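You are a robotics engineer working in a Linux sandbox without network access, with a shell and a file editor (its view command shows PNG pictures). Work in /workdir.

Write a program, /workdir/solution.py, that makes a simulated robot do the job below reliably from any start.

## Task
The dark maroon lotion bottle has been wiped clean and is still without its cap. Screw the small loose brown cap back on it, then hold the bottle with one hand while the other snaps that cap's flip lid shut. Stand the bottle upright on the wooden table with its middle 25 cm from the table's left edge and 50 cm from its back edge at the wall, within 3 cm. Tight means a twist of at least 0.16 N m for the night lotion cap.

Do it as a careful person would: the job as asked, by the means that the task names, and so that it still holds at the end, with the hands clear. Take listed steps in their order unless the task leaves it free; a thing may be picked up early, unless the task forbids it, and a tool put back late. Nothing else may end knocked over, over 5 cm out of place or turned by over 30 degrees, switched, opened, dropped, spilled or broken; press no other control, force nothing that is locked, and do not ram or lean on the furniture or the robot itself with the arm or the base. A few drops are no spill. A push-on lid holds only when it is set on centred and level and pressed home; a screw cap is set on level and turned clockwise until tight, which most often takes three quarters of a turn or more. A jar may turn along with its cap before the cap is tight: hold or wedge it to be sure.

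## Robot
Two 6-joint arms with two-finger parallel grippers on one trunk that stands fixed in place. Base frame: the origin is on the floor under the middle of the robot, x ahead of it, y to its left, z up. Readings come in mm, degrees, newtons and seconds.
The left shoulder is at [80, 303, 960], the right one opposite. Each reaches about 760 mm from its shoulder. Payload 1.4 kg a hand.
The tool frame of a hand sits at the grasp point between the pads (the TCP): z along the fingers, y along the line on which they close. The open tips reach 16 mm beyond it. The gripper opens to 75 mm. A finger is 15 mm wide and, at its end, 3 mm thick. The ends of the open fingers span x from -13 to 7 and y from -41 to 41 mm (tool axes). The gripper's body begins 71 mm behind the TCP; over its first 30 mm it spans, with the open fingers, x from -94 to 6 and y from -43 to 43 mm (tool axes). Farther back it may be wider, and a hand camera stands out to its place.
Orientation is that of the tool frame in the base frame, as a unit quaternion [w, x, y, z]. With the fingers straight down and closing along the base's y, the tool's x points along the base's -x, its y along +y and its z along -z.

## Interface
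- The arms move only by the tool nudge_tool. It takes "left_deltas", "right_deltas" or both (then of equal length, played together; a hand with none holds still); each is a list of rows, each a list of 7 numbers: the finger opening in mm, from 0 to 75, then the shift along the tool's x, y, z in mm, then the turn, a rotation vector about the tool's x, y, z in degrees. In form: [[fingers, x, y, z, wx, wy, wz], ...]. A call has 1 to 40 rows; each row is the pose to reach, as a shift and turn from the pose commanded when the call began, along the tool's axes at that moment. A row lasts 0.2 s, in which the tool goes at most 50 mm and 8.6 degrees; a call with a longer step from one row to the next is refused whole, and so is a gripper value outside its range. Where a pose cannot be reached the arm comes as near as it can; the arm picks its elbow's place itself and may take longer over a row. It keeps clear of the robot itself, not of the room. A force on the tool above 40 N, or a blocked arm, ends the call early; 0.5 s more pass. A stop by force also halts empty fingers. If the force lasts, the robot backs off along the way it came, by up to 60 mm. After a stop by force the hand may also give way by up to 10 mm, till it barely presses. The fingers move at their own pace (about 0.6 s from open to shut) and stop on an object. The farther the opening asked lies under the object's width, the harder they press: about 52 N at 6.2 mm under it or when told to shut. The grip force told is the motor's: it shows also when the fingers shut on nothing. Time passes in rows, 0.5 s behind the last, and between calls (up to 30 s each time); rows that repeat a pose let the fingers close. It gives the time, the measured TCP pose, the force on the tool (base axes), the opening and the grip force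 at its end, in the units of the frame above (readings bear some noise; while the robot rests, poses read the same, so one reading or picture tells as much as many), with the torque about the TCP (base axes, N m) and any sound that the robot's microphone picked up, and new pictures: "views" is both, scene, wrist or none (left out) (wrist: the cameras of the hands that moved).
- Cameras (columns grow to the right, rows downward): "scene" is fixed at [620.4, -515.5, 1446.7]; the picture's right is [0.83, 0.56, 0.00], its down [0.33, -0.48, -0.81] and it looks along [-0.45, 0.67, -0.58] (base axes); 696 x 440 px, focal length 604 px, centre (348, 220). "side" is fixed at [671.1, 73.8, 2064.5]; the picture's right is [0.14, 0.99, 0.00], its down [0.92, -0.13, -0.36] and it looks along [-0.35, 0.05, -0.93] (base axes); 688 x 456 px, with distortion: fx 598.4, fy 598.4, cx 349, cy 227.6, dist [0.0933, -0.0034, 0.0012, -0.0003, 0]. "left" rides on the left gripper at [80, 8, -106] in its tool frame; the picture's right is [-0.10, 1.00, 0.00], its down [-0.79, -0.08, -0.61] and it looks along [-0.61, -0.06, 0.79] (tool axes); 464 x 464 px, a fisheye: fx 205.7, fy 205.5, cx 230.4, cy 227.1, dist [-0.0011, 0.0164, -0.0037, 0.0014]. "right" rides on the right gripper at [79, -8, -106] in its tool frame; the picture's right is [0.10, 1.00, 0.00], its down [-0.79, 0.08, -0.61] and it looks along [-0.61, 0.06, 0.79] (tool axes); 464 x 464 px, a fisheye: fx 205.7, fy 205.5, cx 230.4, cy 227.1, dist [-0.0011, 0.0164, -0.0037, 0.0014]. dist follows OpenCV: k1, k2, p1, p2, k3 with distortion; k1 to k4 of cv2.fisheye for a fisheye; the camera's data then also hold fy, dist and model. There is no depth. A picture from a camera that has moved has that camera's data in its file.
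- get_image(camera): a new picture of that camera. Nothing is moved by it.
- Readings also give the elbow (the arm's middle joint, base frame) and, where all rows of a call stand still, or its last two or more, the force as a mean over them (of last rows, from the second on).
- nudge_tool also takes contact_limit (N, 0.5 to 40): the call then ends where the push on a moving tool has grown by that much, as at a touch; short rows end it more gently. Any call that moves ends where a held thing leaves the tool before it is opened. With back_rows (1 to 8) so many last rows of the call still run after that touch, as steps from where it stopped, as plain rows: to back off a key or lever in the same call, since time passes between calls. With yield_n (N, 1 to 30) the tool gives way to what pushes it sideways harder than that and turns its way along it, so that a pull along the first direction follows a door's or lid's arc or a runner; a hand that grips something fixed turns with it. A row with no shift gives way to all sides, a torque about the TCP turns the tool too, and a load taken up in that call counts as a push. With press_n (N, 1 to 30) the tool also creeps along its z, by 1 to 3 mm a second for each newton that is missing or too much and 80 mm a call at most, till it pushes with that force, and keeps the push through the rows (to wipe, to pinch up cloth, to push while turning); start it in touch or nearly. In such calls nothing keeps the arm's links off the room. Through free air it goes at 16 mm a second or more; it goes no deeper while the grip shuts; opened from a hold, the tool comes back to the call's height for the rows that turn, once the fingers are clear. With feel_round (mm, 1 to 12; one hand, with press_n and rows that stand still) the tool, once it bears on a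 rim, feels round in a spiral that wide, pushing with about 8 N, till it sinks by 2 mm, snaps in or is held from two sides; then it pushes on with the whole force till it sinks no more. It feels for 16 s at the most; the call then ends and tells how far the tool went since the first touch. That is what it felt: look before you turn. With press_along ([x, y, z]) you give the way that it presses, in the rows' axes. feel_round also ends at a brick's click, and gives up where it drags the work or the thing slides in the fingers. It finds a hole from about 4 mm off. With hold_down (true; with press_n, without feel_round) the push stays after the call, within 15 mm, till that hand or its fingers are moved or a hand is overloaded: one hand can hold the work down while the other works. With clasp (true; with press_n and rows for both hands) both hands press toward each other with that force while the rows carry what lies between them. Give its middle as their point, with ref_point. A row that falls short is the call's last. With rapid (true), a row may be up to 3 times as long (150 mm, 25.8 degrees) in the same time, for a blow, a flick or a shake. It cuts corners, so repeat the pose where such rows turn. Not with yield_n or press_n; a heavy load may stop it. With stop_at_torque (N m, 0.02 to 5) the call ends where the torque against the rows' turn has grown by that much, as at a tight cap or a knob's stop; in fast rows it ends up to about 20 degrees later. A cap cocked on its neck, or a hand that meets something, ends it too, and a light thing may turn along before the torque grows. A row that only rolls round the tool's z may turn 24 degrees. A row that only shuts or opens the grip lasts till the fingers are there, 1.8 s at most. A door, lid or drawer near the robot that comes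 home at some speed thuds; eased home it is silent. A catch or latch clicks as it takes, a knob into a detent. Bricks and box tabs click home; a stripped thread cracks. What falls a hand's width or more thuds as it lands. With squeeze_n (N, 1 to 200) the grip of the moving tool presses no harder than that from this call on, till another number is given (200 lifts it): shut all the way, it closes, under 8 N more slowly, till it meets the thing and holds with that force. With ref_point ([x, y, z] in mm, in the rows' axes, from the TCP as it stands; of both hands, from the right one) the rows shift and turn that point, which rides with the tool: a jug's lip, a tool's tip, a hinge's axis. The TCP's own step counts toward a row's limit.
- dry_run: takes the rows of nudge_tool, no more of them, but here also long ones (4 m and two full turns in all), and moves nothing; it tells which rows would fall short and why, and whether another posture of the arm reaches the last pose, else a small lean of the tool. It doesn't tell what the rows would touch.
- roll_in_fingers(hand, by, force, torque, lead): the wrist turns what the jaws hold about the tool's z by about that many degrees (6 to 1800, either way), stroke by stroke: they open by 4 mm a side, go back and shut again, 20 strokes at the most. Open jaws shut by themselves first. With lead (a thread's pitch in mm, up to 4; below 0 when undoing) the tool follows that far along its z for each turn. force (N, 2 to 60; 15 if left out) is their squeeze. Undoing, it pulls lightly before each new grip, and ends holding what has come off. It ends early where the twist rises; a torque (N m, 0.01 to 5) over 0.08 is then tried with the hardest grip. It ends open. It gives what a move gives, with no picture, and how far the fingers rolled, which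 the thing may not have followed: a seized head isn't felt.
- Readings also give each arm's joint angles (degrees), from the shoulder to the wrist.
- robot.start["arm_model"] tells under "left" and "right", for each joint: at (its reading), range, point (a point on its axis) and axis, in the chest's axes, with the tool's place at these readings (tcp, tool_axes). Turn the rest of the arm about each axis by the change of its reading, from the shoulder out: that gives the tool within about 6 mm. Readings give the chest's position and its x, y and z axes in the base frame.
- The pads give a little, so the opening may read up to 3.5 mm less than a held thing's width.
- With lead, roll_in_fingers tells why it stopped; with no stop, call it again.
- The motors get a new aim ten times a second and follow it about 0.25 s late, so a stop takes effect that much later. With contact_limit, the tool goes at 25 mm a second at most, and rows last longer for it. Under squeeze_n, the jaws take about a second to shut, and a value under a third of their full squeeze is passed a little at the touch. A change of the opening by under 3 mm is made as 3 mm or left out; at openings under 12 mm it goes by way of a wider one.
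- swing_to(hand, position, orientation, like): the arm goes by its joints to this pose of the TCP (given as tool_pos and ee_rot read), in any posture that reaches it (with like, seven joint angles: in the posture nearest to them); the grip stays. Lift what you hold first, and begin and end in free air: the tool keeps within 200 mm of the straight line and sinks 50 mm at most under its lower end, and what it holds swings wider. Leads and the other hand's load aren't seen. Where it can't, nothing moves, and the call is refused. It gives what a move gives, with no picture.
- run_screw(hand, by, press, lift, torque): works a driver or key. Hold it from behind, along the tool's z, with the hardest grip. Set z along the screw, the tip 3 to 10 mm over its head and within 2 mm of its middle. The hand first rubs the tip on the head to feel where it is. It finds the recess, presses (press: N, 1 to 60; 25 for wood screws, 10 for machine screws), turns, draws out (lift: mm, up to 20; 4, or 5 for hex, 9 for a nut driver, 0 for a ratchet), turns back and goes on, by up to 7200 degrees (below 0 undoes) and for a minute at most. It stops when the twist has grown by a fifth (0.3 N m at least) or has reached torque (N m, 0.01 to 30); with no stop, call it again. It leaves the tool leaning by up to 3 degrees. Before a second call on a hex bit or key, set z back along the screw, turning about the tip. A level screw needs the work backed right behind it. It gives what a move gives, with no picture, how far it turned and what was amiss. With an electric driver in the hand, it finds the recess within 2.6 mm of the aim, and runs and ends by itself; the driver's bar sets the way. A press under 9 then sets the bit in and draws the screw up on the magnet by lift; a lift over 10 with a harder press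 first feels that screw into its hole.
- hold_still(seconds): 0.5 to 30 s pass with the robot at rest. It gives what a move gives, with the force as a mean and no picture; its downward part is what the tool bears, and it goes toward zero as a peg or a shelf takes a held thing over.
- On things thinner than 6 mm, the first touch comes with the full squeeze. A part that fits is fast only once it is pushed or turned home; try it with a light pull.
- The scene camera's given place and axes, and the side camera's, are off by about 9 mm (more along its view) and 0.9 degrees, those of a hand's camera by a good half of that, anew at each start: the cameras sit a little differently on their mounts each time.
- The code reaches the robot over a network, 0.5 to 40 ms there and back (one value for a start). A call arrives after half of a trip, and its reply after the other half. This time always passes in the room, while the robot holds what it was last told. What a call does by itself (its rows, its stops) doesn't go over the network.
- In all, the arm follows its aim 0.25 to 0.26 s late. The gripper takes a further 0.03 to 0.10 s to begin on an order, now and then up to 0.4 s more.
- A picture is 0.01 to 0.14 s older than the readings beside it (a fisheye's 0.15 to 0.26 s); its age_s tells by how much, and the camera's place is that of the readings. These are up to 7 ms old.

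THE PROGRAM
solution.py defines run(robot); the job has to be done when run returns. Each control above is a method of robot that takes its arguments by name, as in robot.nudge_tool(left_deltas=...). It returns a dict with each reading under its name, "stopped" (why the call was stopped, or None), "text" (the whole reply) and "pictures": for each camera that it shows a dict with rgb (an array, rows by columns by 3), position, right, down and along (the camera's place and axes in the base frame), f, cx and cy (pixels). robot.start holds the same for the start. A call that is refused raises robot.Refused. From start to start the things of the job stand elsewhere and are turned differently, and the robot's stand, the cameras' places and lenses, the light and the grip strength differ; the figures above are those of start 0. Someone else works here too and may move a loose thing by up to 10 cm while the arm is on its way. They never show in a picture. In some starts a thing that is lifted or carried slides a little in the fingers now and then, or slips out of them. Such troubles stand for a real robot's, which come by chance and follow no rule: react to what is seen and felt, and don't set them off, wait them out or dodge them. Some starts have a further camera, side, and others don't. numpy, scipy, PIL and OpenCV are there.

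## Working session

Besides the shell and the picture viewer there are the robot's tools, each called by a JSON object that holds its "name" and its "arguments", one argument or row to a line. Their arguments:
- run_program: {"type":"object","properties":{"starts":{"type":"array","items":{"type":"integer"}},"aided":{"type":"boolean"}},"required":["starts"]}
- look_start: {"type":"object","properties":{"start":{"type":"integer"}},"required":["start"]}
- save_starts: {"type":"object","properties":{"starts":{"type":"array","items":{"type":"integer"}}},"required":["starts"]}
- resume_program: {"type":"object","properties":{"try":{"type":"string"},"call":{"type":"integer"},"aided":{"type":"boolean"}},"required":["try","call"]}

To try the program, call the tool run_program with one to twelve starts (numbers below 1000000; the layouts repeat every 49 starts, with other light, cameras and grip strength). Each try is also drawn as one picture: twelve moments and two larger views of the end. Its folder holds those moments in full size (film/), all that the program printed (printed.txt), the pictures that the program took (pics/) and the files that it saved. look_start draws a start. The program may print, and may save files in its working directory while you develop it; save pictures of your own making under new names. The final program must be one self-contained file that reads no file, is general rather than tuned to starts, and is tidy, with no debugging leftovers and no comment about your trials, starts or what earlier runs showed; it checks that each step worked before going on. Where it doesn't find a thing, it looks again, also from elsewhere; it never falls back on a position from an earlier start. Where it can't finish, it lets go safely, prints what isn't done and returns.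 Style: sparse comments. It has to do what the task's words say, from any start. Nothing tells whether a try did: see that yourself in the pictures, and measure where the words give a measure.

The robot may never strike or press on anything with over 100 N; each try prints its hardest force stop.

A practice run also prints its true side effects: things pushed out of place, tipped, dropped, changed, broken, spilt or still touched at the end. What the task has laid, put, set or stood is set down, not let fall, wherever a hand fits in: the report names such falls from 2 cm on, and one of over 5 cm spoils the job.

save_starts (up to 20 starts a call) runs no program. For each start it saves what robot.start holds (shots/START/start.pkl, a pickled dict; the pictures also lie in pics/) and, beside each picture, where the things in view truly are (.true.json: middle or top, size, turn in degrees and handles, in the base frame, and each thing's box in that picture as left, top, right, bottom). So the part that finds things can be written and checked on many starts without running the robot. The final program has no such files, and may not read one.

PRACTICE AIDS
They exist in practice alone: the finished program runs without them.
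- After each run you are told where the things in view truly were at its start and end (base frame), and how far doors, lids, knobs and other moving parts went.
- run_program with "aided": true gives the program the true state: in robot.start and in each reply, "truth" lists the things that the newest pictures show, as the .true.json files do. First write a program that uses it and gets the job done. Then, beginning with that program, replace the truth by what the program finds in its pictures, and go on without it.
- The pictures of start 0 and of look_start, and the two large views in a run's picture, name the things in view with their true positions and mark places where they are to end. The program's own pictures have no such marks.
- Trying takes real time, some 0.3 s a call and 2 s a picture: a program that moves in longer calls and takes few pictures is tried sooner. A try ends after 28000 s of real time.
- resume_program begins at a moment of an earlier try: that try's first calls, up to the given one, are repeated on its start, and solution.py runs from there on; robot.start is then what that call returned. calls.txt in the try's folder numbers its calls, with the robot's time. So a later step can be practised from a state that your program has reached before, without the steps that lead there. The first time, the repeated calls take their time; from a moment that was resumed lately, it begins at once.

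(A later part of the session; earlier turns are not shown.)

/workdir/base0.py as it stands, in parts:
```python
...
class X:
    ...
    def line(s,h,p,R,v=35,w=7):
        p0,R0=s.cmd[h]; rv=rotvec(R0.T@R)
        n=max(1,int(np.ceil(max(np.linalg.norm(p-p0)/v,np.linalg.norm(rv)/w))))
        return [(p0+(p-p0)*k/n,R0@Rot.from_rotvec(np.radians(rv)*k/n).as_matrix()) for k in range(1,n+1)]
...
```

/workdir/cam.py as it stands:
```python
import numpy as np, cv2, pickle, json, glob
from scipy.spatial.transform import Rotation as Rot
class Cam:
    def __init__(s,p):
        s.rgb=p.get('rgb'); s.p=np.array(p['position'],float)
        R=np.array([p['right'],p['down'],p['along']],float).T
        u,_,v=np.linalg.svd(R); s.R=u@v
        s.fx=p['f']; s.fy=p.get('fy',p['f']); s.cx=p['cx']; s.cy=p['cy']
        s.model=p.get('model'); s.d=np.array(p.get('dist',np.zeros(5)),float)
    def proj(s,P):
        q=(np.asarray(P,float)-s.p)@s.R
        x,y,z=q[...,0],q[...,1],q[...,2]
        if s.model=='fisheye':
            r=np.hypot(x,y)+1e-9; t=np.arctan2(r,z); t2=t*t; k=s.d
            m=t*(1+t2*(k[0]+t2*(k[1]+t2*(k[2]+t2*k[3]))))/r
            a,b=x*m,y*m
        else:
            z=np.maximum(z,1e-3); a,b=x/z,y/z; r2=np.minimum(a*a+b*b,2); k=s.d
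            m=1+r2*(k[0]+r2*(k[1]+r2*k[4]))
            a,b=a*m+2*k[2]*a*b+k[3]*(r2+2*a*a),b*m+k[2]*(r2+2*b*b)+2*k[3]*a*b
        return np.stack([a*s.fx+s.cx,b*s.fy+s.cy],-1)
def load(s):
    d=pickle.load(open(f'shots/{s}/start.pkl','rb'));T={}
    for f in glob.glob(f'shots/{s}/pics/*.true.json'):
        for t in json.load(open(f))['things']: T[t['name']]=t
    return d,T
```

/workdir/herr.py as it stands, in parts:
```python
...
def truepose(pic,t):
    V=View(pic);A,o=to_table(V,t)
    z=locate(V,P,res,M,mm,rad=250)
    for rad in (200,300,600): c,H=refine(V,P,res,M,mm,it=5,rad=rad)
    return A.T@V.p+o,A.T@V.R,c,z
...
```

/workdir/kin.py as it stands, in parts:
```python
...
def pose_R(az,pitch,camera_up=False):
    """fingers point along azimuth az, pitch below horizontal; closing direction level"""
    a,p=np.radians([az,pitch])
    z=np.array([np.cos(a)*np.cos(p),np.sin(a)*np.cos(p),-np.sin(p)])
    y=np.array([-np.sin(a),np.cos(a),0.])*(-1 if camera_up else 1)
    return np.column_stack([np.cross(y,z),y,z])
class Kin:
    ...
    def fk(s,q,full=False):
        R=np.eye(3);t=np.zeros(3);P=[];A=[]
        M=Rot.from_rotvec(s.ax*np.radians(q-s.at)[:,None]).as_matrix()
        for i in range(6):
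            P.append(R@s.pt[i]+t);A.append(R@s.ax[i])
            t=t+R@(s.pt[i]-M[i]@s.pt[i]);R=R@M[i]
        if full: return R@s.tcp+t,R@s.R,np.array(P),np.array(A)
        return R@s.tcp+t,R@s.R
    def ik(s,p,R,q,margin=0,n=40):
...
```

```bash
cd /workdir; python3 -c "
import pickle,numpy as np
from kin import *
np.set_printoptions(precision=1,suppress=True,linewidth=200)
d=pickle.load(open('shots/0/start.pkl','rb'));k=Kin(d['arm_model']['left'],np.array(d['chest position']))
q0,_=k.ik(np.array([380,30,900.]),pose_R(30,90),[0,30,90,60,90,0]);print(q0)
for s in (44,13):
  L=pickle.load(open(f'runs/009_start{s}/log.pkl','rb'))
  f=lambda q:k.fk(q0+q)[0]
  if s==13:
    for t,c,q,F,T,tt in L[:31]: print(t,f(c),f(q),f(q)-f(c),F,tt)
  for tag in ('deg','deg2','slow','ff'):
    E=np.array([f(q)-f(c) for t,c,q,F,T,tt in L if t==tag]);print(s,tag,E.mean(0),E.std(0))
"
```

```text
[34.7 38.6 71.  70.4 90.  64.7]
44 deg [-0.4  0.7 -0.4] [1.1 0.8 0.9]
44 deg2 [-0.4  0.2  0.2] [1.  0.8 1.9]
44 slow [-0.5  0.6 -0.7] [0.8 0.7 0.7]
44 ff [-0.4  0.3 -0.2] [1.6 0.8 1.8]
pre [383.2  36.6 911.4] [382.4  36.3 905.3] [-0.7 -0.3 -6.1] [ 4.5 -3.8 -0.8] 3.5
step [381.1  32.2 903.8] [380.   34.6 906.2] [-1.1  2.4  2.4] [-7.3  5.1 -1.4] 4.2
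step [380.8  31.6 902.9] [380.8  33.8 905.4] [-0.   2.2  2.5] [-9.2  6.3 -1.6] 5.0
step [380.6  31.1 901.9] [380.6  33.1 905.2] [0.  2.  3.3] [-5.5  4.9 -0.5] 5.8
step [380.3  30.5 901. ] [381.1  31.9 903.5] [0.8 1.4 2.5] [ 1.3 -2.   0.7] 6.5
step [380.  30. 900.] [380.8  31.  903.6] [0.8 1.  3.6] [0.1 1.  1.1] 7.2
step [379.7  29.5 899. ] [380.8  31.  903.4] [1.1 1.5 4.4] [-0.7  0.4  0.3] 7.9
step [379.4  28.9 898.1] [379.3  30.4 900.8] [-0.1  1.5  2.7] [-3.2  3.2 -0.5] 8.6
step [379.1  28.4 897.1] [379.3  29.9 900.8] [0.2 1.5 3.7] [-0.7  2.1  0.1] 9.3
step [378.8  27.9 896.2] [378.3  29.8 898.3] [-0.5  1.9  2.1] [-4.5  3.6 -1.6] 10.0
step [378.5  27.3 895.2] [378.3  28.7 897.8] [-0.2  1.4  2.6] [-3.   2.6 -0.8] 10.8
step [378.2  26.8 894.2] [377.9  29.  896.5] [-0.3  2.2  2.3] [-7.2  6.6 -1.4] 11.6
step [377.9  26.3 893.3] [377.6  28.4 896.4] [-0.3  2.1  3.1] [-4.1  3.1 -0.1] 12.3
step [377.6  25.8 892.3] [377.2  28.  894.5] [-0.4  2.2  2.2] [-3.4  2.6 -0.1] 13.0
step [377.9  26.3 893.3] [377.2  28.2 894.8] [-0.7  1.9  1.5] [ 0.  -1.8 -0.3] 13.7
step [378.2  26.8 894.2] [377.6  28.2 895. ] [-0.6  1.4  0.8] [-5.6  4.3 -1.3] 14.4
step [378.5  27.3 895.2] [377.8  28.5 895.1] [-0.7  1.2 -0.1] [-3.8  2.5 -1.5] 15.1
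step [378.8  27.9 896.2] [380.1  27.7 895. ] [ 1.3 -0.2 -1.2] [ 2.  -0.8  0.2] 15.8
step [379.1  28.4 897.1] [380.2  28.2 895.1] [ 1.1 -0.2 -2. ] [-0.4 -0.3  0.5] 16.6
step [379.4  28.9 898.1] [379.6  28.6 894.2] [ 0.2 -0.3 -3.9] [ 4.4 -3.2  1.4] 17.3
step [379.7  29.5 899. ] [379.2  29.  893.8] [-0.5 -0.5 -5.2] [ 4.5 -3.9  1.4] 18.0
step [380.  30. 900.] [379.2  30.  894.7] [-0.8 -0.  -5.3] [ 3.8 -3.3  0.4] 18.7
step [380.3  30.5 901. ] [379.7  30.3 895.4] [-0.6 -0.2 -5.6] [ 3.8 -3.6  0.9] 19.4
step [380.6  31.1 901.9] [379.6  30.5 895.4] [-1.  -0.6 -6.5] [ 1.9 -3.8  0. ] 20.1
step [380.8  31.6 902.9] [379.8  31.5 898. ] [-1.  -0.1 -4.9] [-2.7  1.  -1.3] 20.9
step [381.1  32.2 903.8] [380.1  32.2 898.3] [-1.   0.  -5.5] [ 1.5 -2.6 -2. ] 21.7
step [381.4  32.7 904.8] [379.9  33.3 898.2] [-1.5  0.6 -6.6] [ 6.3 -4.6 -0.2] 22.4
step [381.6  33.3 905.7] [381.2  33.3 900.4] [-0.4  0.  -5.3] [ 4.9 -2.7  0.9] 23.1
step [381.9  33.8 906.7] [381.6  33.7 901.8] [-0.3 -0.1 -4.9] [ 4.  -2.8 -0.1] 23.8
step [382.2  34.4 907.6] [382.   34.  902.8] [-0.2 -0.4 -4.8] [ 4.7 -3.4  0.5] 24.5
deg [373.9  29.5 898.1] [373.5  29.9 898. ] [-0.4  0.4 -0.1] [ 1.1 -1.2 -0.1] 27.4
13 deg [-0.7  0.5 -1. ] [0.5 0.2 1.6]
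13 deg2 [-0.3  0.4 -0.9] [0.8 1.  1.1]
13 slow [-1.4  1.1 -1.7] [0.7 0.3 0.9]
13 ff [-0.4 -0.  -0.6] [1.2 0.6 1.7]
```

```bash
cd /workdir; cat an3.py; python3 an3.py 2>&1 | tail -40; cat tips.py | head -50; cat e2.py
```

```text
from cam import *
from kin import *
from scipy.optimize import least_squares
np.set_printoptions(precision=1,suppress=True,linewidth=200)
d0,_=load(0);K={h:Kin(d0['arm_model'][h],np.array(d0['chest position'])) for h in('left','right')}
def quat_R(q): return Rot.from_quat([q[1],q[2],q[3],q[0]]).as_matrix()
out=pickle.load(open('an2.pkl','rb'))
def grav(k,q):
    c,C,P,A=k.fk(q,True); ms=[(1,(P[1]+P[2])/2,1.3),(2,(P[2]+P[3])/2,1.0),(3,P[4],.45),(4,P[5],.4),(5,c+C@[-44,0,-95],.6)]
    return np.array([sum(np.cross(p-P[j],[0,0,-9.8e-3*m])@A[j] for i,p,m in ms if i>=j) for j in range(6)])
for s,log in out.items():
  for h in ('left','right'):
    k=K[h];D=[]
    for L in log:
        if L['h']!=h: continue
        C=Cam(L['pic']);p,R,c,z=L['true'];tcp=np.array(L['r'][h+'_tool_pos']);q=np.array(L['r'][h+'_joint angles'])[Kin.J]
        T=quat_R(L['r'][h+'_ee_rot']);dR=R@C.R.T
        c_,C_,P,A=k.fk(q,True);J=np.vstack([np.cross(A,tcp-P).T*np.pi/180,A.T]);qc,_=k.ik(*L['cmd'],q)
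        Mn=np.zeros((6,6));Mn[:3,:3]=T;Mn[3:,3:]=T;Mn[:3,3:]=np.cross(T.T,tcp-C.p).T*np.pi/180
        G=np.zeros((6,6));G[:3,:3]=np.eye(3);G[3:,3:]=np.eye(3);G[:3,3:]=np.cross(np.eye(3),tcp-[60,300 if h=='left' else -300,920]).T*np.pi/180
        D.append((np.r_[p+dR@(tcp-C.p)-tcp,rotvec(dR)],J,Mn,G,grav(k,q),np.clip((q-qc)/.25,-1,1)))
    W=np.array([1,1,1,4,4,4.])
    for name in ('off','off+grav','off+grav+bl'):
        A=[];
        for e,J,Mn,G,g,b in D:
            A.append(np.hstack([J*2,Mn*[3,3,3,.35,.35,.35],G*[1.5,1.5,1,.1,.1,.1]]+([J*g*.3] if 'grav' in name else [])+([J*b*.5] if 'bl' in name else [])))
        A=np.array(A);E=np.array([d[0] for d in D]);a=(A*W[:,None]).reshape(-1,A.shape[-1]);x=np.linalg.solve(a.T@a+np.eye(a.shape[1]),a.T@(E*W).ravel())
        r=E-A@x
        print(s,h[0],name.ljust(12),'raw',np.sqrt((E**2).mean(0)),'rms',np.sqrt((r**2).mean(0)),*(['off',x[:6]*2,'mnt',x[6:9]*3,'g',np.round(x[18:24]*.3,2),'bl',x[24:]*.5] if 'bl' in name else []))
44 l off          raw [4.4 5.2 3.2 1.  0.5 1.4] rms [0.8 1.  0.8 0.2 0.2 0.5]
44 l off+grav     raw [4.4 5.2 3.2 1.  0.5 1.4] rms [0.8 1.  0.8 0.2 0.2 0.5]
44 l off+grav+bl  raw [4.4 5.2 3.2 1.  0.5 1.4] rms [0.6 0.7 0.8 0.2 0.2 0.3] off [ 0.4 -0.4  0.1 -0.2  1.2 -0.9] mnt [-5.5 -2.   0.7] g [ 0.   0.1  0.1  0.2 -0.   0. ] bl [0.3 0.1 0.1 0.1 0.1 0.2]
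44 r off          raw [7.1 6.8 4.5 1.8 1.4 1.1] rms [2.5 0.9 1.3 0.4 0.6 0.3]
44 r off+grav     raw [7.1 6.8 4.5 1.8 1.4 1.1] rms [2.2 0.9 1.2 0.4 0.4 0.3]
44 r off+grav+bl  raw [7.1 6.8 4.5 1.8 1.4 1.1] rms [2.  0.7 1.  0.4 0.4 0.3] off [-0.2 -1.9  0.3  0.5 -0.7 -1.7] mnt [ 4.1 -1.3 -0.1] g [ 0.   0.2  0.1  0.7 -0.3  0. ] bl [0.2 0.1 0.1 0.2 0.2 0.1]
93 l off          raw [ 9.5 11.8  8.3  1.3  1.3  2. ] rms [ 8.5 10.6  3.6  0.3  0.8  1.9]
93 l off+grav     raw [ 9.5 11.8  8.3  1.3  1.3  2. ] rms [6.4 9.5 5.5 0.4 0.5 1.9]
93 l off+grav+bl  raw [ 9.5 11.8  8.3  1.3  1.3  2. ] rms [6.3 9.1 5.5 0.4 0.6 1.9] off [ -0.   -1.7 -16.8   3.1   1.4  -0.3] mnt [ 0.7 -2.1  1.3] g [ 0.   0.1  2.9  0.1 -0.   0. ] bl [ 0.5  0.2  0.1 -0.4 -0.2  0.4]
93 r off          raw [5.7 8.3 7.9 1.3 1.1 0.5] rms [3.6 2.9 1.7 0.7 0.8 0.4]
93 r off+grav     raw [5.7 8.3 7.9 1.3 1.1 0.5] rms [3.4 2.9 1.6 0.6 0.7 0.4]
93 r off+grav+bl  raw [5.7 8.3 7.9 1.3 1.1 0.5] rms [3.  2.6 1.9 0.7 0.6 0.4] off [-0.2 -1.7  1.3 -0.1 -0.  -0.7] mnt [-4.7  1.2  2.7] g [ 0.   0.2 -0.1  0.9 -0.3  0. ] bl [ 0.3  0.  -0.2 -0.3  0.2 -0. ]
7 l off          raw [ 5.4 15.3  8.4  3.6  4.4  0.6] rms [1.5 1.7 1.2 0.2 0.3 0.4]
7 l off+grav     raw [ 5.4 15.3  8.4  3.6  4.4  0.6] rms [1.5 1.7 1.2 0.2 0.2 0.4]
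7 l off+grav+bl  raw [ 5.4 15.3  8.4  3.6  4.4  0.6] rms [1.4 1.3 1.1 0.2 0.2 0.2] off [-0.5  1.  -1.4  4.5  0.1 -1. ] mnt [ -0.1   1.5 -11.3] g [ 0.   0.   0.2  0.3 -0.  -0. ] bl [ 0.3  0.1  0.   0.  -0.   0.2]
7 r off          raw [13.4  3.3  9.1  2.7  2.1  0.8] rms [2.2 1.1 1.3 0.4 0.5 0.2]
7 r off+grav     raw [13.4  3.3  9.1  2.7  2.1  0.8] rms [1.9 1.1 1.1 0.4 0.3 0.2]
7 r off+grav+bl  raw [13.4  3.3  9.1  2.7  2.1  0.8] rms [1.8 1.1 0.8 0.4 0.3 0.2] off [ 0.1 -3.   3.1 -3.7 -0.3  1. ] mnt [ -4.9  -1.7 -10.1] g [ 0.   0.2 -0.1  0.5  0.2 -0. ] bl [0.1 0.1 0.1 0.3 0.2 0.1]
56 l off          raw [ 5.2 15.8  9.6  3.4  4.2  1. ] rms [1.6 1.8 1.6 0.2 0.3 0.7]
56 l off+grav     raw [ 5.2 15.8  9.6  3.4  4.2  1. ] rms [1.5 1.8 1.5 0.2 0.2 0.7]
56 l off+grav+bl  raw [ 5.2 15.8  9.6  3.4  4.2  1. ] rms [1.5 1.3 1.4 0.2 0.2 0.4] off [-0.6  1.3 -2.1  4.5  0.  -1.3] mnt [  0.1   0.  -12.1] g [ 0.   0.   0.3  0.5 -0.   0. ] bl [ 0.3  0.1  0.  -0.  -0.1  0.4]
56 r off          raw [8.3 6.3 7.  2.  1.9 1.4] rms [3.2 3.8 5.1 0.8 0.9 0.9]
56 r off+grav     raw [8.3 6.3 7.  2.  1.9 1.4] rms [3.2 3.8 5.  0.8 0.9 0.8]
56 r off+grav+bl  raw [8.3 6.3 7.  2.  1.9 1.4] rms [3.2 3.7 4.8 0.8 0.9 0.9] off [ 0.  -0.1  0.8 -2.4  0.8  0.9] mnt [-4.2  1.9  1.5] g [ 0.  -0.1  0.1  0.2  0.5  0. ] bl [-0.   0.2  0.3 -0.3  0.2  0. ]
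from reg import *
from kin import *
np.set_printoptions(precision=1,suppress=True,linewidth=200)
def quat_R(q): return Rot.from_quat([q[1],q[2],q[3],q[0]]).as_matrix()
def rays(s,uv):
    a=(uv[...,0]-s.cx)/s.fx;b=(uv[...,1]-s.cy)/s.fy;r=np.hypot(a,b)+1e-9;t=r.copy();k=s.d
    for _ in range(8): t2=t*t;t=r/(1+t2*(k[0]+t2*(k[1]+t2*(k[2]+t2*k[3]))))
    return np.stack([a/r*np.sin(t),b/r*np.sin(t),np.cos(t)],-1)@s.R.T
out={}
for s in range(49):
    d,T=load(s)
    for h in ('left','right'):
        C=Cam(d['pictures'][h]);R=quat_R(d[h+'_ee_rot']);C.p=R.T@(C.p-d[h+'_tool_pos']);C.R=R.T@C.R
        if s<4: print(h,C.p,C.R[:,2]*100,C.fx,C.cx,C.cy,C.rgb.shape)
        f=C.rgb.astype(np.float32);W=f[...,0]-f[...,2]
        for sg in (-1,1):
            c=C.proj([0,sg*39,16]);x0,y0=int(c[0])-40,int(c[1])-20
            p=cv2.resize(W[y0:y0+70,x0:x0+80],None,fx=4,fy=4,interpolation=cv2.INTER_CUBIC);bg=np.median(p[:20])
            if bg<50 or p[:20].min()<.6*bg: continue
            m=(p<.55*bg).astype(np.uint8);n,lab=cv2.connectedComponents(m);l=np.bincount(lab[-8:][m[-8:]>0]).argmax();m=lab==l
            ys=np.nonzero(m.any(1))[0];
            if ys[0]<10: continue
            pts=[(np.nonzero(m[ys[0]+3])[0].mean(),ys[0])]
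            for dy in (3,8,16,26,38):
                y=min(ys[0]+4*dy,len(m)-1);xs=np.nonzero(m[y])[0];pts+=[(xs[0],y),(xs[-1],y)]
            uv=(np.array(pts)+.5)/4-.5+[x0,y0]
            out.setdefault((h,sg),[]).append((C.p,rays(C,uv)))
for k,v in out.items():
    p=np.mean([a for a,b in v],0);r=np.median([b for a,b in v],0);print(k,len(v),p)
    t=np.array([a+b[0]*(16-a[2])/b[0,2] for a,b in v]);print(' tip',t.mean(0),t.std(0))
    o,i=(r[1::2],r[2::2]) if k[1]<0 else (r[2::2],r[1::2])
    print(' outer',(p+o*((2-p[0])/o[:,0])[:,None]).ravel());print(' inner',(p+i*((37.5*k[1]-p[1])/i[:,1])[:,None]).ravel())
import pickle
def run(robot):
    x=X(robot); log=[]
    def shot(h):
        r=x.last
        log.append(dict(h=h,pic={k:v for k,v in r['pictures'][h].items()},cmd=x.cmd[h],r={k:v for k,v in r.items() if k not in('pictures','truth')}))
    def sw(h,p,R):
        q=x.ik(h,p,R); x.swing(h,p,R,q); x.go(h,p,R,views='wrist'); shot(h)
    def go(h,p,R,g=None):
        x.go(h,p,R,g=g,views='wrist'); shot(h)
    sw('right',[300,-350,950],pose_R(0,90))
    sw('left',[330,200,950],pose_R(0,90))
    go('left',[380,30,930],pose_R(-40,90))
    for a in (5,50,5,-40,-85,-130,-85,-40): go('left',[380,30,890],pose_R(a,90),g=30)
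    for d in ([6,0,0],[-6,0,0],[0,6,0],[0,-6,0],[0,0,6],[0,0,-6]): go('left',np.add([380,30,890],d),pose_R(-40,90))
    go('left',[380,130,850],pose_R(0,90),g=75)
    go('left',[380,130,800],pose_R(0,90),g=0)
    go('left',[480,130,900],pose_R(-20,60),g=75)
    go('left',[580,180,880],pose_R(-15,40))
    go('left',[330,330,950],pose_R(0,90))
    go('right',[400,-120,930],pose_R(20,90))
    go('right',[500,-100,900],pose_R(20,55))
    go('right',[580,-80,900],pose_R(20,40))
    go('right',[350,-100,950],pose_R(20,90))
    sw('right',[380,30,920],pose_R(-28,20,True))
    go('right',[340,50,850],pose_R(-28,20,True))
    go('right',[380,30,835],pose_R(-28,20,True))
    go('right',[380,30,835],pose_R(-28,20,True)@rot([0,0,1],5))
    go('right',[380,30,835],pose_R(-28,20,True)@rot([0,0,1],-5),g=35)
    pickle.dump((log,robot.start['truth']),open('log.pkl','wb'))
```

```bash
mkdir -p /workdir/src; cd /workdir; cat > src/a_geom.py <<'E'
"""Screw the loose cap on the maroon lotion bottle, snap its lid shut and stand the bottle in its place.

Lengths are in mm, angles in degrees, poses are 4x4 matrices.
"""
import cv2
import numpy as np
from scipy import fft, ndimage, optimize
from scipy.spatial.transform import Rotation

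RAD = np.pi / 180
UP = np.array([0., 0., 1.])
HANDS = ('left', 'right')


def unit(v):
    v = np.asarray(v, float)
    return v / np.linalg.norm(v, axis=-1, keepdims=True)


def wrap(angle, period=360):
    return (angle + period / 2) % period - period / 2


def heading(azimuth):
    return np.array([np.cos(azimuth * RAD), np.sin(azimuth * RAD), 0.])


def azimuth_of(v):
    return np.arctan2(v[1], v[0]) / RAD


def rotation(vector):
    return cv2.Rodrigues(np.asarray(vector, float) * RAD)[0]


def rotation_vector(matrix):
    return Rotation.from_matrix(matrix[:3, :3]).as_rotvec() / RAD


def frame(position=(0, 0, 0), axes=np.eye(3)):
    pose = np.eye(4)
    pose[:3, :3], pose[:3, 3] = axes, position
    return pose


def frame_from_axes(position, axes):
    u, _, v = np.linalg.svd(np.array(axes, float).T)
    return frame(position, u @ v)


def inverse(pose):
    return frame(-pose[:3, :3].T @ pose[:3, 3], pose[:3, :3].T)


def carry(pose, points):
    return np.asarray(points, float) @ pose[:3, :3].T + pose[:3, 3]


def displaced(pose, step):
    return frame(pose[:3, 3] + step[:3], rotation(step[3:]) @ pose[:3, :3])


def difference(to, start):
    return np.r_[to[:3, 3] - start[:3, 3], rotation_vector(to[:3, :3] @ start[:3, :3].T)]


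def shifted(pose, shift):
    return frame(pose[:3, 3] + shift, pose[:3, :3])


def raised(pose, height):
    return shifted(pose, height * UP)


def turned(pose, point, vector):
    return frame(point, rotation(vector)) @ shifted(pose, -np.asarray(point))


def upright(position, azimuth):
    return frame(position, rotation(azimuth * UP))


def hand_pose(position, azimuth, pitch, camera_up=False):
    """The fingers point along the azimuth, pitch below level, and close on a level line."""
    z = heading(azimuth) * np.cos(pitch * RAD) - UP * np.sin(pitch * RAD)
    y = heading(azimuth + (-90 if camera_up else 90))
    return frame(position, np.column_stack([np.cross(y, z), y, z]))


def between(start, end, count):
    step = difference(end, start)
    return [displaced(start, step * k / count) for k in range(1, count + 1)]


class Failure(Exception):
    """A step did not work; the message tells what is wrong."""
E
cat > src/b_arm.py <<'E'


# ---------------------------------------------------------------- arms

JOINTS = [0, 1, 3, 4, 5, 6]
FRICTION_LAG = np.array([.25, .75, .45, .3, .25, .35])
CONSTANT_ERROR = np.r_[[1.2, 1.8, 1.8, 2.5, 1.5, 1.5], [4, 4, 7, .4, .4, .4], [8, 8, 3, .2, .2, .6]]
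SMOOTH_ERROR = np.r_[[.15, .3, .3, .4, .3, .3], [.7] * 3, [.1] * 3, [0] * 6]
CHANCE_ERROR = np.r_[[.15, .07, .07, .12, .15, .25], [.3] * 3, [.05] * 3, [0] * 6]


class Arm:
    """Kinematics of one arm, and a regression of where its hand truly is against its readings."""

    def __init__(self, name, model, chest):
        self.name = name
        self.at = np.array(model['at'])[JOINTS]
        self.range = np.array(model['range'])[JOINTS]
        self.points = np.array(model['point'])[JOINTS] + chest
        self.axes = unit(np.array(model['axis'])[JOINTS])
        self.tool = frame_from_axes(np.array(model['tcp']) + chest, model['tool_axes'])
        p, a, z = self.points, self.axes, self.tool[:3, 2]
        wrist = p[5] + a[5] * ((p[4] - p[5]) @ a[5])
        self.wrist = carry(inverse(self.tool), wrist)
        self.base = np.r_[p[0, :2], p[1, 2]]
        self.links = np.linalg.norm([p[1] - self.base, p[2] - p[1], p[3] - p[2], wrist - p[3]], axis=1)
        normal = heading(azimuth_of(wrist - self.base) + 90)
        self.signs = np.sign([a[0, 2], *(a[1:4] @ normal), np.cross(a[4], z) @ normal, a[5] @ z])
        self.zero = self.at - self.signs * self.plain_angles(self.tool)
        self.samples, self.weights = [], None
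        self.fingers = np.eye(4)
        self.command = self.q = self.grip = None
        self.opening, self.load, self.bias = 75., None, np.zeros(6)

    def forward(self, q):
        """The tool's pose, and a point and the axis of each joint."""
        pose, points, axes = np.eye(4), [], []
        for point, axis, angle in zip(self.points, self.axes, q - self.at):
            points.append(carry(pose, point))
            axes.append(pose[:3, :3] @ axis)
            turn = rotation(axis * angle)
            pose = pose @ frame(point - turn @ point, turn)
        return pose @ self.tool, np.array(points), np.array(axes)

    def plain_angles(self, pose):
        offset, upper, lower, drop = self.links
        wrist = carry(pose, self.wrist) - self.base
        bearing = np.arctan2(wrist[1], wrist[0])
        c, s, x, z = np.cos(bearing), np.sin(bearing), pose[:3, 0], pose[:3, 2]
        dip, lean = np.arctan2(z[2], z[0] * c + z[1] * s), z[1] * c - z[0] * s
        r = np.hypot(wrist[0], wrist[1]) - offset - drop * np.cos(dip)
        h = wrist[2] - drop * np.sin(dip)
        bend = (upper ** 2 + r * r + h * h - lower ** 2) / (2 * upper * np.hypot(r, h))
        if abs(bend) > 1:
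            return None
        first = np.arctan2(h, r) + np.arccos(bend)
        second = np.arctan2(h - upper * np.sin(first), r - upper * np.cos(first))
        y = pose[:3, 1]
        roll = np.arctan2(x[1] * c - x[0] * s, y[1] * c - y[0] * s)
        return np.array([bearing, -first, first - second, second - dip, np.arcsin(lean), roll]) / RAD

    def joints(self, pose, margin=None):
        angles = self.plain_angles(pose)
        if angles is None:
            return None
        middle = self.range.mean(1)
        q = middle + wrap(self.signs * angles + self.zero - middle)
        return q if margin is None or self.slack(q) >= margin else None

    def slack(self, q):
        return min((q - self.range[:, 0]).min(), (self.range[:, 1] - q).min())

    def sources(self, q):
        """The pose read, and how errors of the joints, the camera's mount and the stand move the hand."""
        pose, points, axes = self.forward(q)
        tcp, tool = pose[:3, 3], pose[:3, :3].T
        pivots = np.vstack([points, [carry(pose, (80, 0, -106))] * 3, [self.base] * 3])
        turns = np.vstack([axes, tool, np.eye(3)])
        turns = np.hstack([np.cross(turns, tcp - pivots) * RAD, turns])
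        shifts = np.hstack([np.vstack([tool, np.eye(3)]), np.zeros((6, 3))])
        return pose, np.vstack([turns[:6], shifts[:3], turns[6:9], shifts[3:], turns[9:]]).T

    @staticmethod
    def covariance(a, b):
        """Between the errors at two lists of (joint angles, sources)."""
        gap = np.array([q for q, _ in a])[:, None] - np.array([q for q, _ in b])
        near = np.exp(-((gap / [25, 25, 25, 25, 25, 60]) ** 2).sum(-1) / 2)[..., None]
        variance = CONSTANT_ERROR ** 2 + near * SMOOTH_ERROR ** 2
        if a is b:
            variance = variance + np.eye(len(a))[..., None] * CHANCE_ERROR ** 2
        full = np.einsum('aik,abk,bjk->aibj', [g for _, g in a], variance, [g for _, g in b], optimize=True)
        return full.reshape(6 * len(a), 6 * len(b))

    def learn(self, q, seen):
        """Take in where the hand's camera found the tool frame to be at these joint angles."""
        pose, sources = self.sources(q)
        self.samples.append((q, sources, difference(seen, pose)))
        known = [s[:2] for s in self.samples]
        self.weights = np.linalg.solve(self.covariance(known, known), np.concatenate([s[2] for s in self.samples]))

    def expected(self, q):
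        pose, sources = self.sources(q)
        if not self.samples:
            return pose
        return displaced(pose, self.covariance([(q, sources)], [s[:2] for s in self.samples]) @ self.weights)

    def pose(self, q=None):
        return self.expected(self.q if q is None else q) @ self.fingers

    def solve(self, target, margin=2):
        """Joint angles at which the fingers truly stand at the target, or None."""
        aim = target
        for _ in range(3):
            q = self.joints(aim)
            if q is None:
                return None
            aim = target @ inverse(self.pose(q)) @ aim
        return self.joints(aim, margin)
E
cat > t_arm.py <<'E'
exec(open('src/a_geom.py').read()+open('src/b_arm.py').read())
import pickle,time
np.set_printoptions(precision=2,suppress=True,linewidth=200)
for s in (0,5,17):
  d=pickle.load(open(f'shots/{s}/start.pkl','rb'))
  for h in HANDS:
    a=Arm(h,d['arm_model'][h],np.array(d['chest position']));rng=np.random.default_rng(0);E=[];D=[]
    for i in range(200):
        q=rng.uniform([-90,-20,30,-80,10,-110],[90,80,140,80,170,110]);T=a.forward(q)[0];q2=a.joints(T)
        if q2 is not None and np.abs(q2-q).max()<5: E.append(q2-q);D.append(difference(a.forward(q2)[0],T))
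    print(len(E),np.abs(E).max(0),np.abs(D).max(0),a.links,a.wrist,a.signs,a.zero)
t=time.time()
for i in range(1000): a.joints(T)
print(time.time()-t);t=time.time()
for i in range(1000): a.forward(q)
print(time.time()-t);a.learn(q,T);t=time.time()
for i in range(1000): a.pose(q)
print(time.time()-t)
E
python3 t_arm.py
```

```text
199 [0.03 0.02 0.05 0.05 0.02 0.04] [0.06 0.06 0.04 0.01 0.01 0.01] [ 19.98 264.04 252.21  74.  ] [ -44.01    0.04 -166.26] [-1.  1.  1.  1.  1. -1.] [  0.01  89.99  13.76 -13.75  90.     0.  ]
199 [0.01 0.01 0.02 0.05 0.01 0.04] [0.03 0.03 0.03 0.   0.   0.01] [ 20.   263.99 252.24  74.01] [ -43.95    0.04 -166.28] [ 1.  1.  1.  1. -1.  1.] [  0.    90.    13.76 -13.76  90.    -0.  ]
199 [0.02 0.03 0.06 0.04 0.01 0.03] [0.06 0.06 0.06 0.01 0.01 0.01] [ 19.99 263.97 252.25  74.02] [ -44.01   -0.   -166.28] [-1.  1.  1.  1.  1. -1.] [  0.    89.99  13.79 -13.78  90.     0.  ]
199 [0.03 0.02 0.05 0.02 0.02 0.03] [0.06 0.06 0.05 0.01 0.01 0.01] [ 20.01 263.97 252.22  74.03] [ -43.95    0.01 -166.3 ] [ 1.  1.  1.  1. -1.  1.] [  0.    90.    13.77 -13.76  90.     0.  ]
199 [0.01 0.03 0.07 0.06 0.   0.03] [0.08 0.07 0.08 0.   0.   0.  ] [ 20.04 264.02 252.19  74.07] [ -43.98   -0.03 -166.24] [-1.  1.  1.  1.  1. -1.] [ -0.    89.99  13.78 -13.77  90.01  -0.  ]
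199 [0.03 0.03 0.05 0.02 0.02 0.03] [0.07 0.06 0.06 0.01 0.01 0.01] [ 20.04 263.95 252.26  74.04] [ -44.05   -0.05 -166.24] [ 1.  1.  1.  1. -1.  1.] [  0.    90.    13.77 -13.77  90.     0.01]
0.023496389389038086
0.08560323715209961
0.1924901008605957
```

```bash
cd /workdir; cat > src/c_rig.py <<'E'


# ---------------------------------------------------------------- moving

ROW_SHIFT, ROW_TURN, ROWS = 40, 7.5, 40


class Rig:
    """Sends motions to the robot and keeps the arms' state up to date."""

    def __init__(self, robot):
        self.robot = robot
        start = robot.start
        self.arms = {hand: Arm(hand, start['arm_model'][hand], np.array(start['chest position'])) for hand in HANDS}
        self.left, self.right = self.arms['left'], self.arms['right']
        self.reply = None
        self.take(start)
        for arm in self.arms.values():
            arm.command = arm.read

    def take(self, reply):
        self.reply = reply
        for hand, arm in self.arms.items():
            w, x, y, z = reply[hand + '_ee_rot']
            arm.read = frame(reply[hand + '_tool_pos'], Rotation.from_quat([x, y, z, w]).as_matrix())
            arm.q = np.array(reply[hand + '_joint angles'])[JOINTS]
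            fine = arm.joints(arm.read)
            if fine is not None and np.abs(fine - arm.q).max() < .5:
                arm.q = fine
            arm.grip = reply[hand + '_grip_width']
            arm.force = np.array(reply[hand + '_ft_force'])
            arm.torque = np.array(reply[hand + '_ft_torque'])
        return reply

    def other(self, arm):
        return self.right if arm is self.left else self.left

    def play(self, arm, poses, opening=None, **options):
        """Run through poses given as readings; tells why the arm stopped, if it did."""
        if opening is not None:
            arm.opening = float(opening)
        dense, last = [], arm.command
        for pose in poses:
            step = difference(pose, last)
            dense += between(last, pose, int(max(np.linalg.norm(step[:3]) / 48, np.linalg.norm(step[3:]) / 8.4)) + 1)
            last = pose
        for first in range(0, len(dense), ROWS):
            part = dense[first:first + ROWS]
            steps = [inverse(arm.command) @ pose for pose in part]
            rows = [[arm.opening, *step[:3, 3].tolist(), *rotation_vector(step).tolist()] for step in steps]
            reply = self.take(self.robot.nudge_tool(**{arm.name + '_deltas': rows}, **options))
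            arm.command = part[-1]
            if reply['stopped']:
                arm.command = arm.read
                return reply['stopped']
        return None

    def swing(self, arm, q):
        pose = arm.forward(q)[0]
        x, y, z, w = Rotation.from_matrix(pose[:3, :3]).as_quat().tolist()
        self.take(self.robot.swing_to(hand=arm.name, position=pose[:3, 3].tolist(), orientation=[w, x, y, z],
                                      like=np.insert(q, 2, 0).tolist()))
        arm.command = pose

    def follow(self, arm, path, **options):
        """Run through joint angles, each joint led by what its friction holds it back."""
        poses, last, lead = [], arm.q, np.zeros(6)
        for q in path:
            lead = np.where(np.abs(q - last) > .03, np.sign(q - last), lead)
            poses.append(arm.forward(q + lead * FRICTION_LAG + arm.bias)[0])
            last = q
        return self.play(arm, poses + poses[-1:], **options)

    def line(self, arm, target, pace=ROW_SHIFT, turn=ROW_TURN, **options):
        start = arm.pose()
        step = difference(target, start)
        count = int(max(np.linalg.norm(step[:3]) / pace, np.linalg.norm(step[3:]) / turn)) + 1
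        path = [arm.solve(pose, 0) for pose in between(start, target, count)]
        if any(q is None for q in path):
            raise Failure('the %s hand cannot reach its aim' % arm.name)
        return self.follow(arm, path, **options)

    def jaws(self, arm, opening, **options):
        self.play(arm, [arm.command] * 3, opening, **options)
        return arm.grip
E
cat > src/dev.py <<'E'


import pickle, sys, time as _time
np.set_printoptions(precision=1, suppress=True, linewidth=200)
_MODEL = pickle.load(open('/workdir/shots/0/start.pkl', 'rb'))['arm_model']


class Spy:
    def __init__(s, robot, loud=False):
        s.r = robot; s.start = dict(robot.start); s.start.setdefault('arm_model', _MODEL); s.Refused = robot.Refused
        s.f = open('calls.pkl', 'wb'); pickle.dump(('start', {}, s.start), s.f); s.n = 0; s.loud = loud
        s.truth = {}; s.keep(s.start); s.txt = open('log.txt', 'w')
    def keep(s, r):
        for t in r.get('truth') or []: s.truth[t['name']] = t
    def say(s, *a):
        print('[%d]' % s.n, *a, file=s.txt, flush=True)
    def __getattr__(s, name):
        def call(**k):
            r = getattr(s.r, name)(**k); s.n += 1; s.keep(r)
            pickle.dump((name, k, dict(r)), s.f); s.f.flush()
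            for l in r['text'].split('\n'):
                if l.strip() and not l.startswith(('left_', 'right_', 'chest', 't:')) and 'allow a turn' not in l: s.say('   |', l[:400])
            return r
        return call
E
cat > p1.py <<'E'

sys.path.insert(0,'/workdir')
import os; _c=os.getcwd(); os.chdir('/workdir'); import herr; os.chdir(_c)
def run(robot):
    spy=Spy(robot); g=Rig(spy); L,R=g.left,g.right; T=spy.truth; say=spy.say
    def pic(arm,learn=True):
        r=g.take(spy.get_image(camera=arm.name)) if False else spy.get_image(camera=arm.name)
        p=dict(r['pictures'][arm.name])
        if not learn: return
        cam=frame_from_axes(p['position'],[p['right'],p['down'],p['along']]); mount=inverse(arm.read)@cam
        e=arm.expected(arm.q)@mount
        p.update(position=e[:3,3],right=e[:3,0],down=e[:3,1],along=e[:3,2])
        pp,RR,c,z=herr.truepose(p,T['wooden table']); seen=frame(pp,RR)@inverse(mount)
        say('pic',arm.name,'c %.2f'%c,'innov',difference(seen,arm.expected(arm.q)),'err',difference(seen,arm.read))
        if c>.4: arm.learn(arm.q,seen)
    def st(tag,arm):
        c=T['night lotion cap'];b=T['night lotion bottle'];l=T['night lotion flip lid']
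        say(tag,'t',g.reply['t'],'p',arm.pose()[:3,3],'lag',difference(arm.read,arm.command),'g',arm.grip,'F',arm.force,'T',g.reply[arm.name+'_ft_torque'],'cap',c['centre'],c['yaw'],c['tilt'],'bot',b['centre'],b['yaw'],b['tilt'],'lid',l['now'])
    def go(arm,P,**k):
        g.line(arm,P,**k)
    g.swing(R,R.solve(hand_pose([300,-350,980],0,90))); pic(R)
    g.swing(L,L.solve(hand_pose([300,200,970],0,90))); pic(L)
    go(L,hand_pose([330,110,950],0,90)); pic(L)
    c=np.array(T['night lotion cap']['centre']); az=T['night lotion cap']['yaw']+90
    P=hand_pose([c[0],c[1],768],az,90); P=P@frame([2,0,0])
    go(L,raised(P,70)); pic(L); go(L,raised(P,25),opening=55,pace=15); pic(L); go(L,P,pace=5); pic(L); st('at cap',L)
    g.jaws(L,0); pic(L); st('shut',L)
    held=inverse(L.pose())@upright([*T['night lotion cap']['centre'][:2],750],T['night lotion cap']['yaw']); say('held',held[:3,3],held[:3,2]*57)
    go(L,raised(P,80),pace=15); pic(L); st('lifted',L)
    go(L,hand_pose([300,250,960],0,90)); pic(L); st('away',L)
    b=np.array(T['night lotion bottle']['centre']); by=wrap(T['night lotion bottle']['yaw']+28,180)-28
    H=hand_pose([b[0],b[1],822],np.clip(by,-35,-25),20,True)
    g.swing(R,R.solve(raised(H,110))); pic(R); go(R,raised(H,60),pace=15); pic(R); go(R,H,pace=10); pic(R); st('at bottle',R)
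    g.jaws(R,0); pic(R); st('held',R)
    b=np.array(T['night lotion bottle']['centre'])
    A=upright([b[0],b[1],888],-90+40)@inverse(held)
    go(L,raised(A,30)); pic(L); st('over',L)
    for i in range(3):
        go(L,A,pace=5); pic(L,False); pic(R,False); st('hover',L)
        d=np.subtract(T['night lotion bottle']['centre'],T['night lotion cap']['centre']); d[2]=0
        if np.abs(d).max()<1.5: break
        A=shifted(L.pose(),d); go(L,raised(A,12))
    for k in range(1,8):
        g.play(L,[raised(L.command,-3)]*2); pic(L,False); st('down',L)
    pic(R,False)
E
cat > bld.sh <<'E'
#!/bin/bash
cd /workdir; cat "$@" > solution.py; python3 -c "import ast;ast.parse(open('solution.py').read())"
E
chmod +x bld.sh; ./bld.sh src/a_geom.py src/b_arm.py src/c_rig.py src/dev.py p1.py
```

```text
(no output)
```

{"name": "run_program", "arguments": {
  "starts": [6],
  "aided": true
}}

```text
start 6: the program crashed; ended at 47 s after 35 calls; force stops 0; side effects: lotion labelled is still touched; lotion labelled/cap is still touched; lotion labelled lid is still touched; picture: runs/010_start6/film.png
truly, at the start (base frame, mm): night lotion bottle middle [401.0, -21.0, 815.0], turned 141.0 degrees; night lotion flip lid middle [371.0, 94.0, 783.0], turned to 100.0 degrees (shut 0.0, open 150.0); wooden table top [548.0, -330.0, 750.0], turned -90.0 degrees; night lotion cap middle [350.0, 94.0, 759.0], turned -90.0 degrees
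truly, at the end (base frame, mm): night lotion bottle middle [405.0, -15.0, 815.0], turned 142.0 degrees; night lotion flip lid middle [384.0, 95.0, 939.0], turned to 100.9 degrees (shut 0.0, open 150.0); wooden table top [548.0, -330.0, 750.0], turned -90.0 degrees; night lotion cap middle [363.0, 93.0, 915.0], turned -85.0 degrees; crumpled wet wipe middle [594.0, -376.0, 762.0], its own corners [[528.0, -337.0, 778.0], [560.0, -413.0, 753.0], [630.0, -430.0, 770.0], [619.0, -333.0, 753.0]], 54% lying open; hand lotion bottle middle [816.0, 35.0, 809.0], turned -90.0 degrees; hand lotion cap middle [816.0, 35.0, 868.0], turned -90.0 degrees; elbow rub bottle middle [801.0, 115.0, 815.0], turned -94.0 degrees; hand lotion flip lid middle [816.0, 35.0, 880.0], turned to -0.0 degrees (shut 0.0, open 150.0); elbow rub cap middle [801.0, 115.0, 880.0], turned -94.0 degrees; foot talc cap middle [824.0, -40.0, 849.0], turned -93.0 degrees; foot talc bottle middle [824.0, -40.0, 800.0], turned -93.0 degrees; elbow rub flip lid middle [801.0, 115.0, 893.0], turned to -0.0 degrees (shut 0.0, open 150.0); foot talc flip lid middle [824.0, -40.0, 862.0], turned to -0.0 degrees (shut 0.0, open 150.0)
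truly, parts that move: night lotion flip lid turns from 0 (shut) to 150 (open) degrees: 100 at the start, 100 to 100.9 on the way, 100.9 at the end; hand lotion flip lid turns from 0 (shut) to 150 (open) degrees: -0 at the start, -0 to -0 on the way, -0 at the end; elbow rub flip lid turns from 0 (shut) to 150 (open) degrees: -0 at the start, -0 to -0 on the way, -0 at the end; foot talc flip lid turns from 0 (shut) to 150 (open) degrees: -0 at the start, -0 to -0 on the way, -0 at the end
Traceback (most recent call last):
  File "solution.py", line 365, in run
    A=shifted(L.pose(),d); go(L,raised(A,12))
                           ~~^^^^^^^^^^^^^^^^
  File "solution.py", line 343, in go
    g.line(arm,P,**k)
    ~~~~~~^^^^^^^^^^^
  File "solution.py", line 294, in line
    raise Failure('the %s hand cannot reach its aim' % arm.name)
<run_path>.Failure: the left hand cannot reach its aim
```

```bash
cd /workdir; cat runs/010_start6/log.txt; ls runs/010_start6/pics | tail -12
```

```text
[2]    | taken
[2] pic right c 0.80 innov [ 2.5  2.9 -3.5  1.7  1.3 -2.6] err [ 2.5  2.9 -3.6  1.7  1.3 -2.6]
[4]    | taken
[4] pic left c 0.74 innov [10.3  1.3  1.3  2.5  2.5 -0.1] err [10.3  1.3  1.3  2.5  2.5 -0.1]
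[6]    | taken
[6] pic left c 0.64 innov [3.5 3.5 1.2 0.5 0.1 0.2] err [14.3  5.8 -0.1  3.4  2.   0.1]
[8]    | taken
[8] pic left c 0.40 innov [ 1.1  1.7 -0.4  0.1  0.1  0.1] err [14.8  7.8 -0.6  3.4  2.   0.1]
[10]    | taken
[10] pic left c 0.32 innov [ 1.1  1.   0.5  0.2  0.4 -0. ] err [14.5  7.1  0.5  3.4  2.3  0. ]
[12]    | taken
[12] pic left c 0.42 innov [ 1.3  2.1 -0.   0.2  0.3  0. ] err [14.6  8.2  0.   3.4  2.2  0.1]
[12] at cap t 11.9 p [347.1  95.7 767.2] lag [ 1.8 -2.6  4.9 -0.3 -0.5  0.1] g 55.0 F [-0.1  0.6  2.8] T [-0.05, -0.03, 0.01] cap [350.0, 94.0, 759.0] -90.0 0 bot [401.0, -21.0, 815.0] 141.0 0 lid 100.0
[14]    | taken
[14] pic left c 0.61 innov [-0.1  0.   0.2 -0.  -0.1 -0. ] err [14.2  7.8  0.2  3.4  2.1  0. ]
[14] shut t 14.2 p [348.   95.5 767.2] lag [ 2.7 -2.9  4.8 -0.4 -0.7  0.2] g 28.2 F [ 2.  -0.8  2.3] T [0.1, 0.08, 0.0] cap [351.0, 98.0, 759.0] -93.0 0 bot [401.0, -21.0, 815.0] 141.0 0 lid 100.0
[14] held [-3.1  2.5 17.2] [  0.3   0.3 -57. ]
[16]    | taken
[16] pic left c 0.62 innov [ 0.1  0.1 -1.2 -0.  -0.1  0.1] err [14.6  7.3 -1.4  3.4  2.1  0.2]
[16] lifted t 17.0 p [348.4  94.8 847. ] lag [-2.   2.6 -6.2  0.7  0.9 -0.4] g 28.2 F [ 0.1  0.4 -2.2] T [0.03, -0.04, -0.04] cap [351.0, 97.0, 839.0] -93.0 0 bot [401.0, -21.0, 815.0] 141.0 0 lid 100.1
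[18]    | taken
[18] pic left c 0.61 innov [ 2.7  0.7 -0.2 -0.2  0.1 -0. ] err [10.6 -0.1  0.8  1.9  2.9 -0. ]
[18] away t 19.6 p [301.3 252.5 959.5] lag [-1.9  1.  -5.1  0.2  0.9  0.1] g 28.2 F [ 0.6 -0.6 -2.8] T [0.05, -0.01, 0.0] cap [304.0, 255.0, 951.0] -93.0 0 bot [401.0, -21.0, 815.0] 141.0 0 lid 100.2
[20]    | taken
[20] pic right c 0.88 innov [ -1.3 -12.6   6.3  -0.   -1.5   0.6] err [  4.2 -19.6  -4.2   0.4  -0.5  -1.3]
[22]    | taken
[22] pic right c 0.86 innov [ 4.  -3.5 -2.5 -0.6  0.  -0.5] err [  8.1 -23.5  -6.6  -0.1  -0.4  -1.9]
[24]    | taken
[24] pic right c 0.83 innov [ 2.4 -2.7  0.9 -0.1 -0.1 -0.2] err [  9.  -25.3  -6.2  -0.2  -0.4  -1.9]
[24] at bottle t 27.4 p [402.6 -21.7 823.1] lag [ 1.4 -1.2  5.4 -0.3 -0.5 -0.2] g 75.0 F [-0.7 -4.2  1.7] T [-0.08, 0.03, 0.04] cap [304.0, 255.0, 951.0] -93.0 1 bot [401.0, -21.0, 815.0] 141.0 0 lid 100.3
[26]    | taken
[26] pic right c 0.87 innov [ 1.4 -1.4  0.6 -0.  -0.  -0.1] err [  9.1 -25.5  -5.9  -0.2  -0.4  -1.9]
[26] held t 29.8 p [402.8 -22.3 823.2] lag [ 1.2 -1.3  5.2 -0.4 -0.3 -0.2] g 34.8 F [-0.7 -4.1  1.4] T [-0.04, -0.01, -0.01] cap [304.0, 255.0, 951.0] -93.0 1 bot [405.0, -16.0, 815.0] 142.0 1 lid 100.3
[27]    | left hand out of reach, approached as far as the arm can: row 5 (row 5: the arm would meet the other arm; short by 9.0 mm and 1.0 degrees)
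[28]    | taken
[28] pic left c 0.76 innov [-1.   2.1 -1.  -0.  -0.3  0.1] err [13.6  9.9 -2.5  3.3  1.9  0.1]
[28] over t 32.1 p [361.1  91.9 944. ] lag [-38.1 115.2  11.7   0.3  -2.1 -17.7] g 28.2 F [-4.5  3.6 -1.8] T [0.02, -0.06, -0.02] cap [363.0, 96.0, 936.0] -68.0 1 bot [405.0, -16.0, 815.0] 142.0 1 lid 100.3
[30]    | taken
[31]    | taken
[31] hover t 39.2 p [363.8  90.4 914.1] lag [-38.3 115.3  11.4   0.2  -1.5 -17.7] g 28.2 F [-2.6  3.3 -0.1] T [0.01, 0.01, -0.05] cap [366.0, 95.0, 907.0] -68.0 1 bot [405.0, -16.0, 815.0] 142.0 1 lid 100.5
[34]    | taken
[35]    | taken
[35] hover t 47.0 p [360.7  89.8 922.9] lag [-39.1 115.5  11.4   0.2  -1.7 -17.7] g 28.2 F [-3.   2.3 -1.9] T [-0.02, -0.02, -0.02] cap [363.0, 93.0, 915.0] -85.0 1 bot [405.0, -15.0, 815.0] 142.0 1 lid 100.9
031_right.json
031_right.png
033_left.json
033_left.png
036_left.json
036_left.png
037_right.json
037_right.png
041_left.json
041_left.png
042_right.json
042_right.png
```

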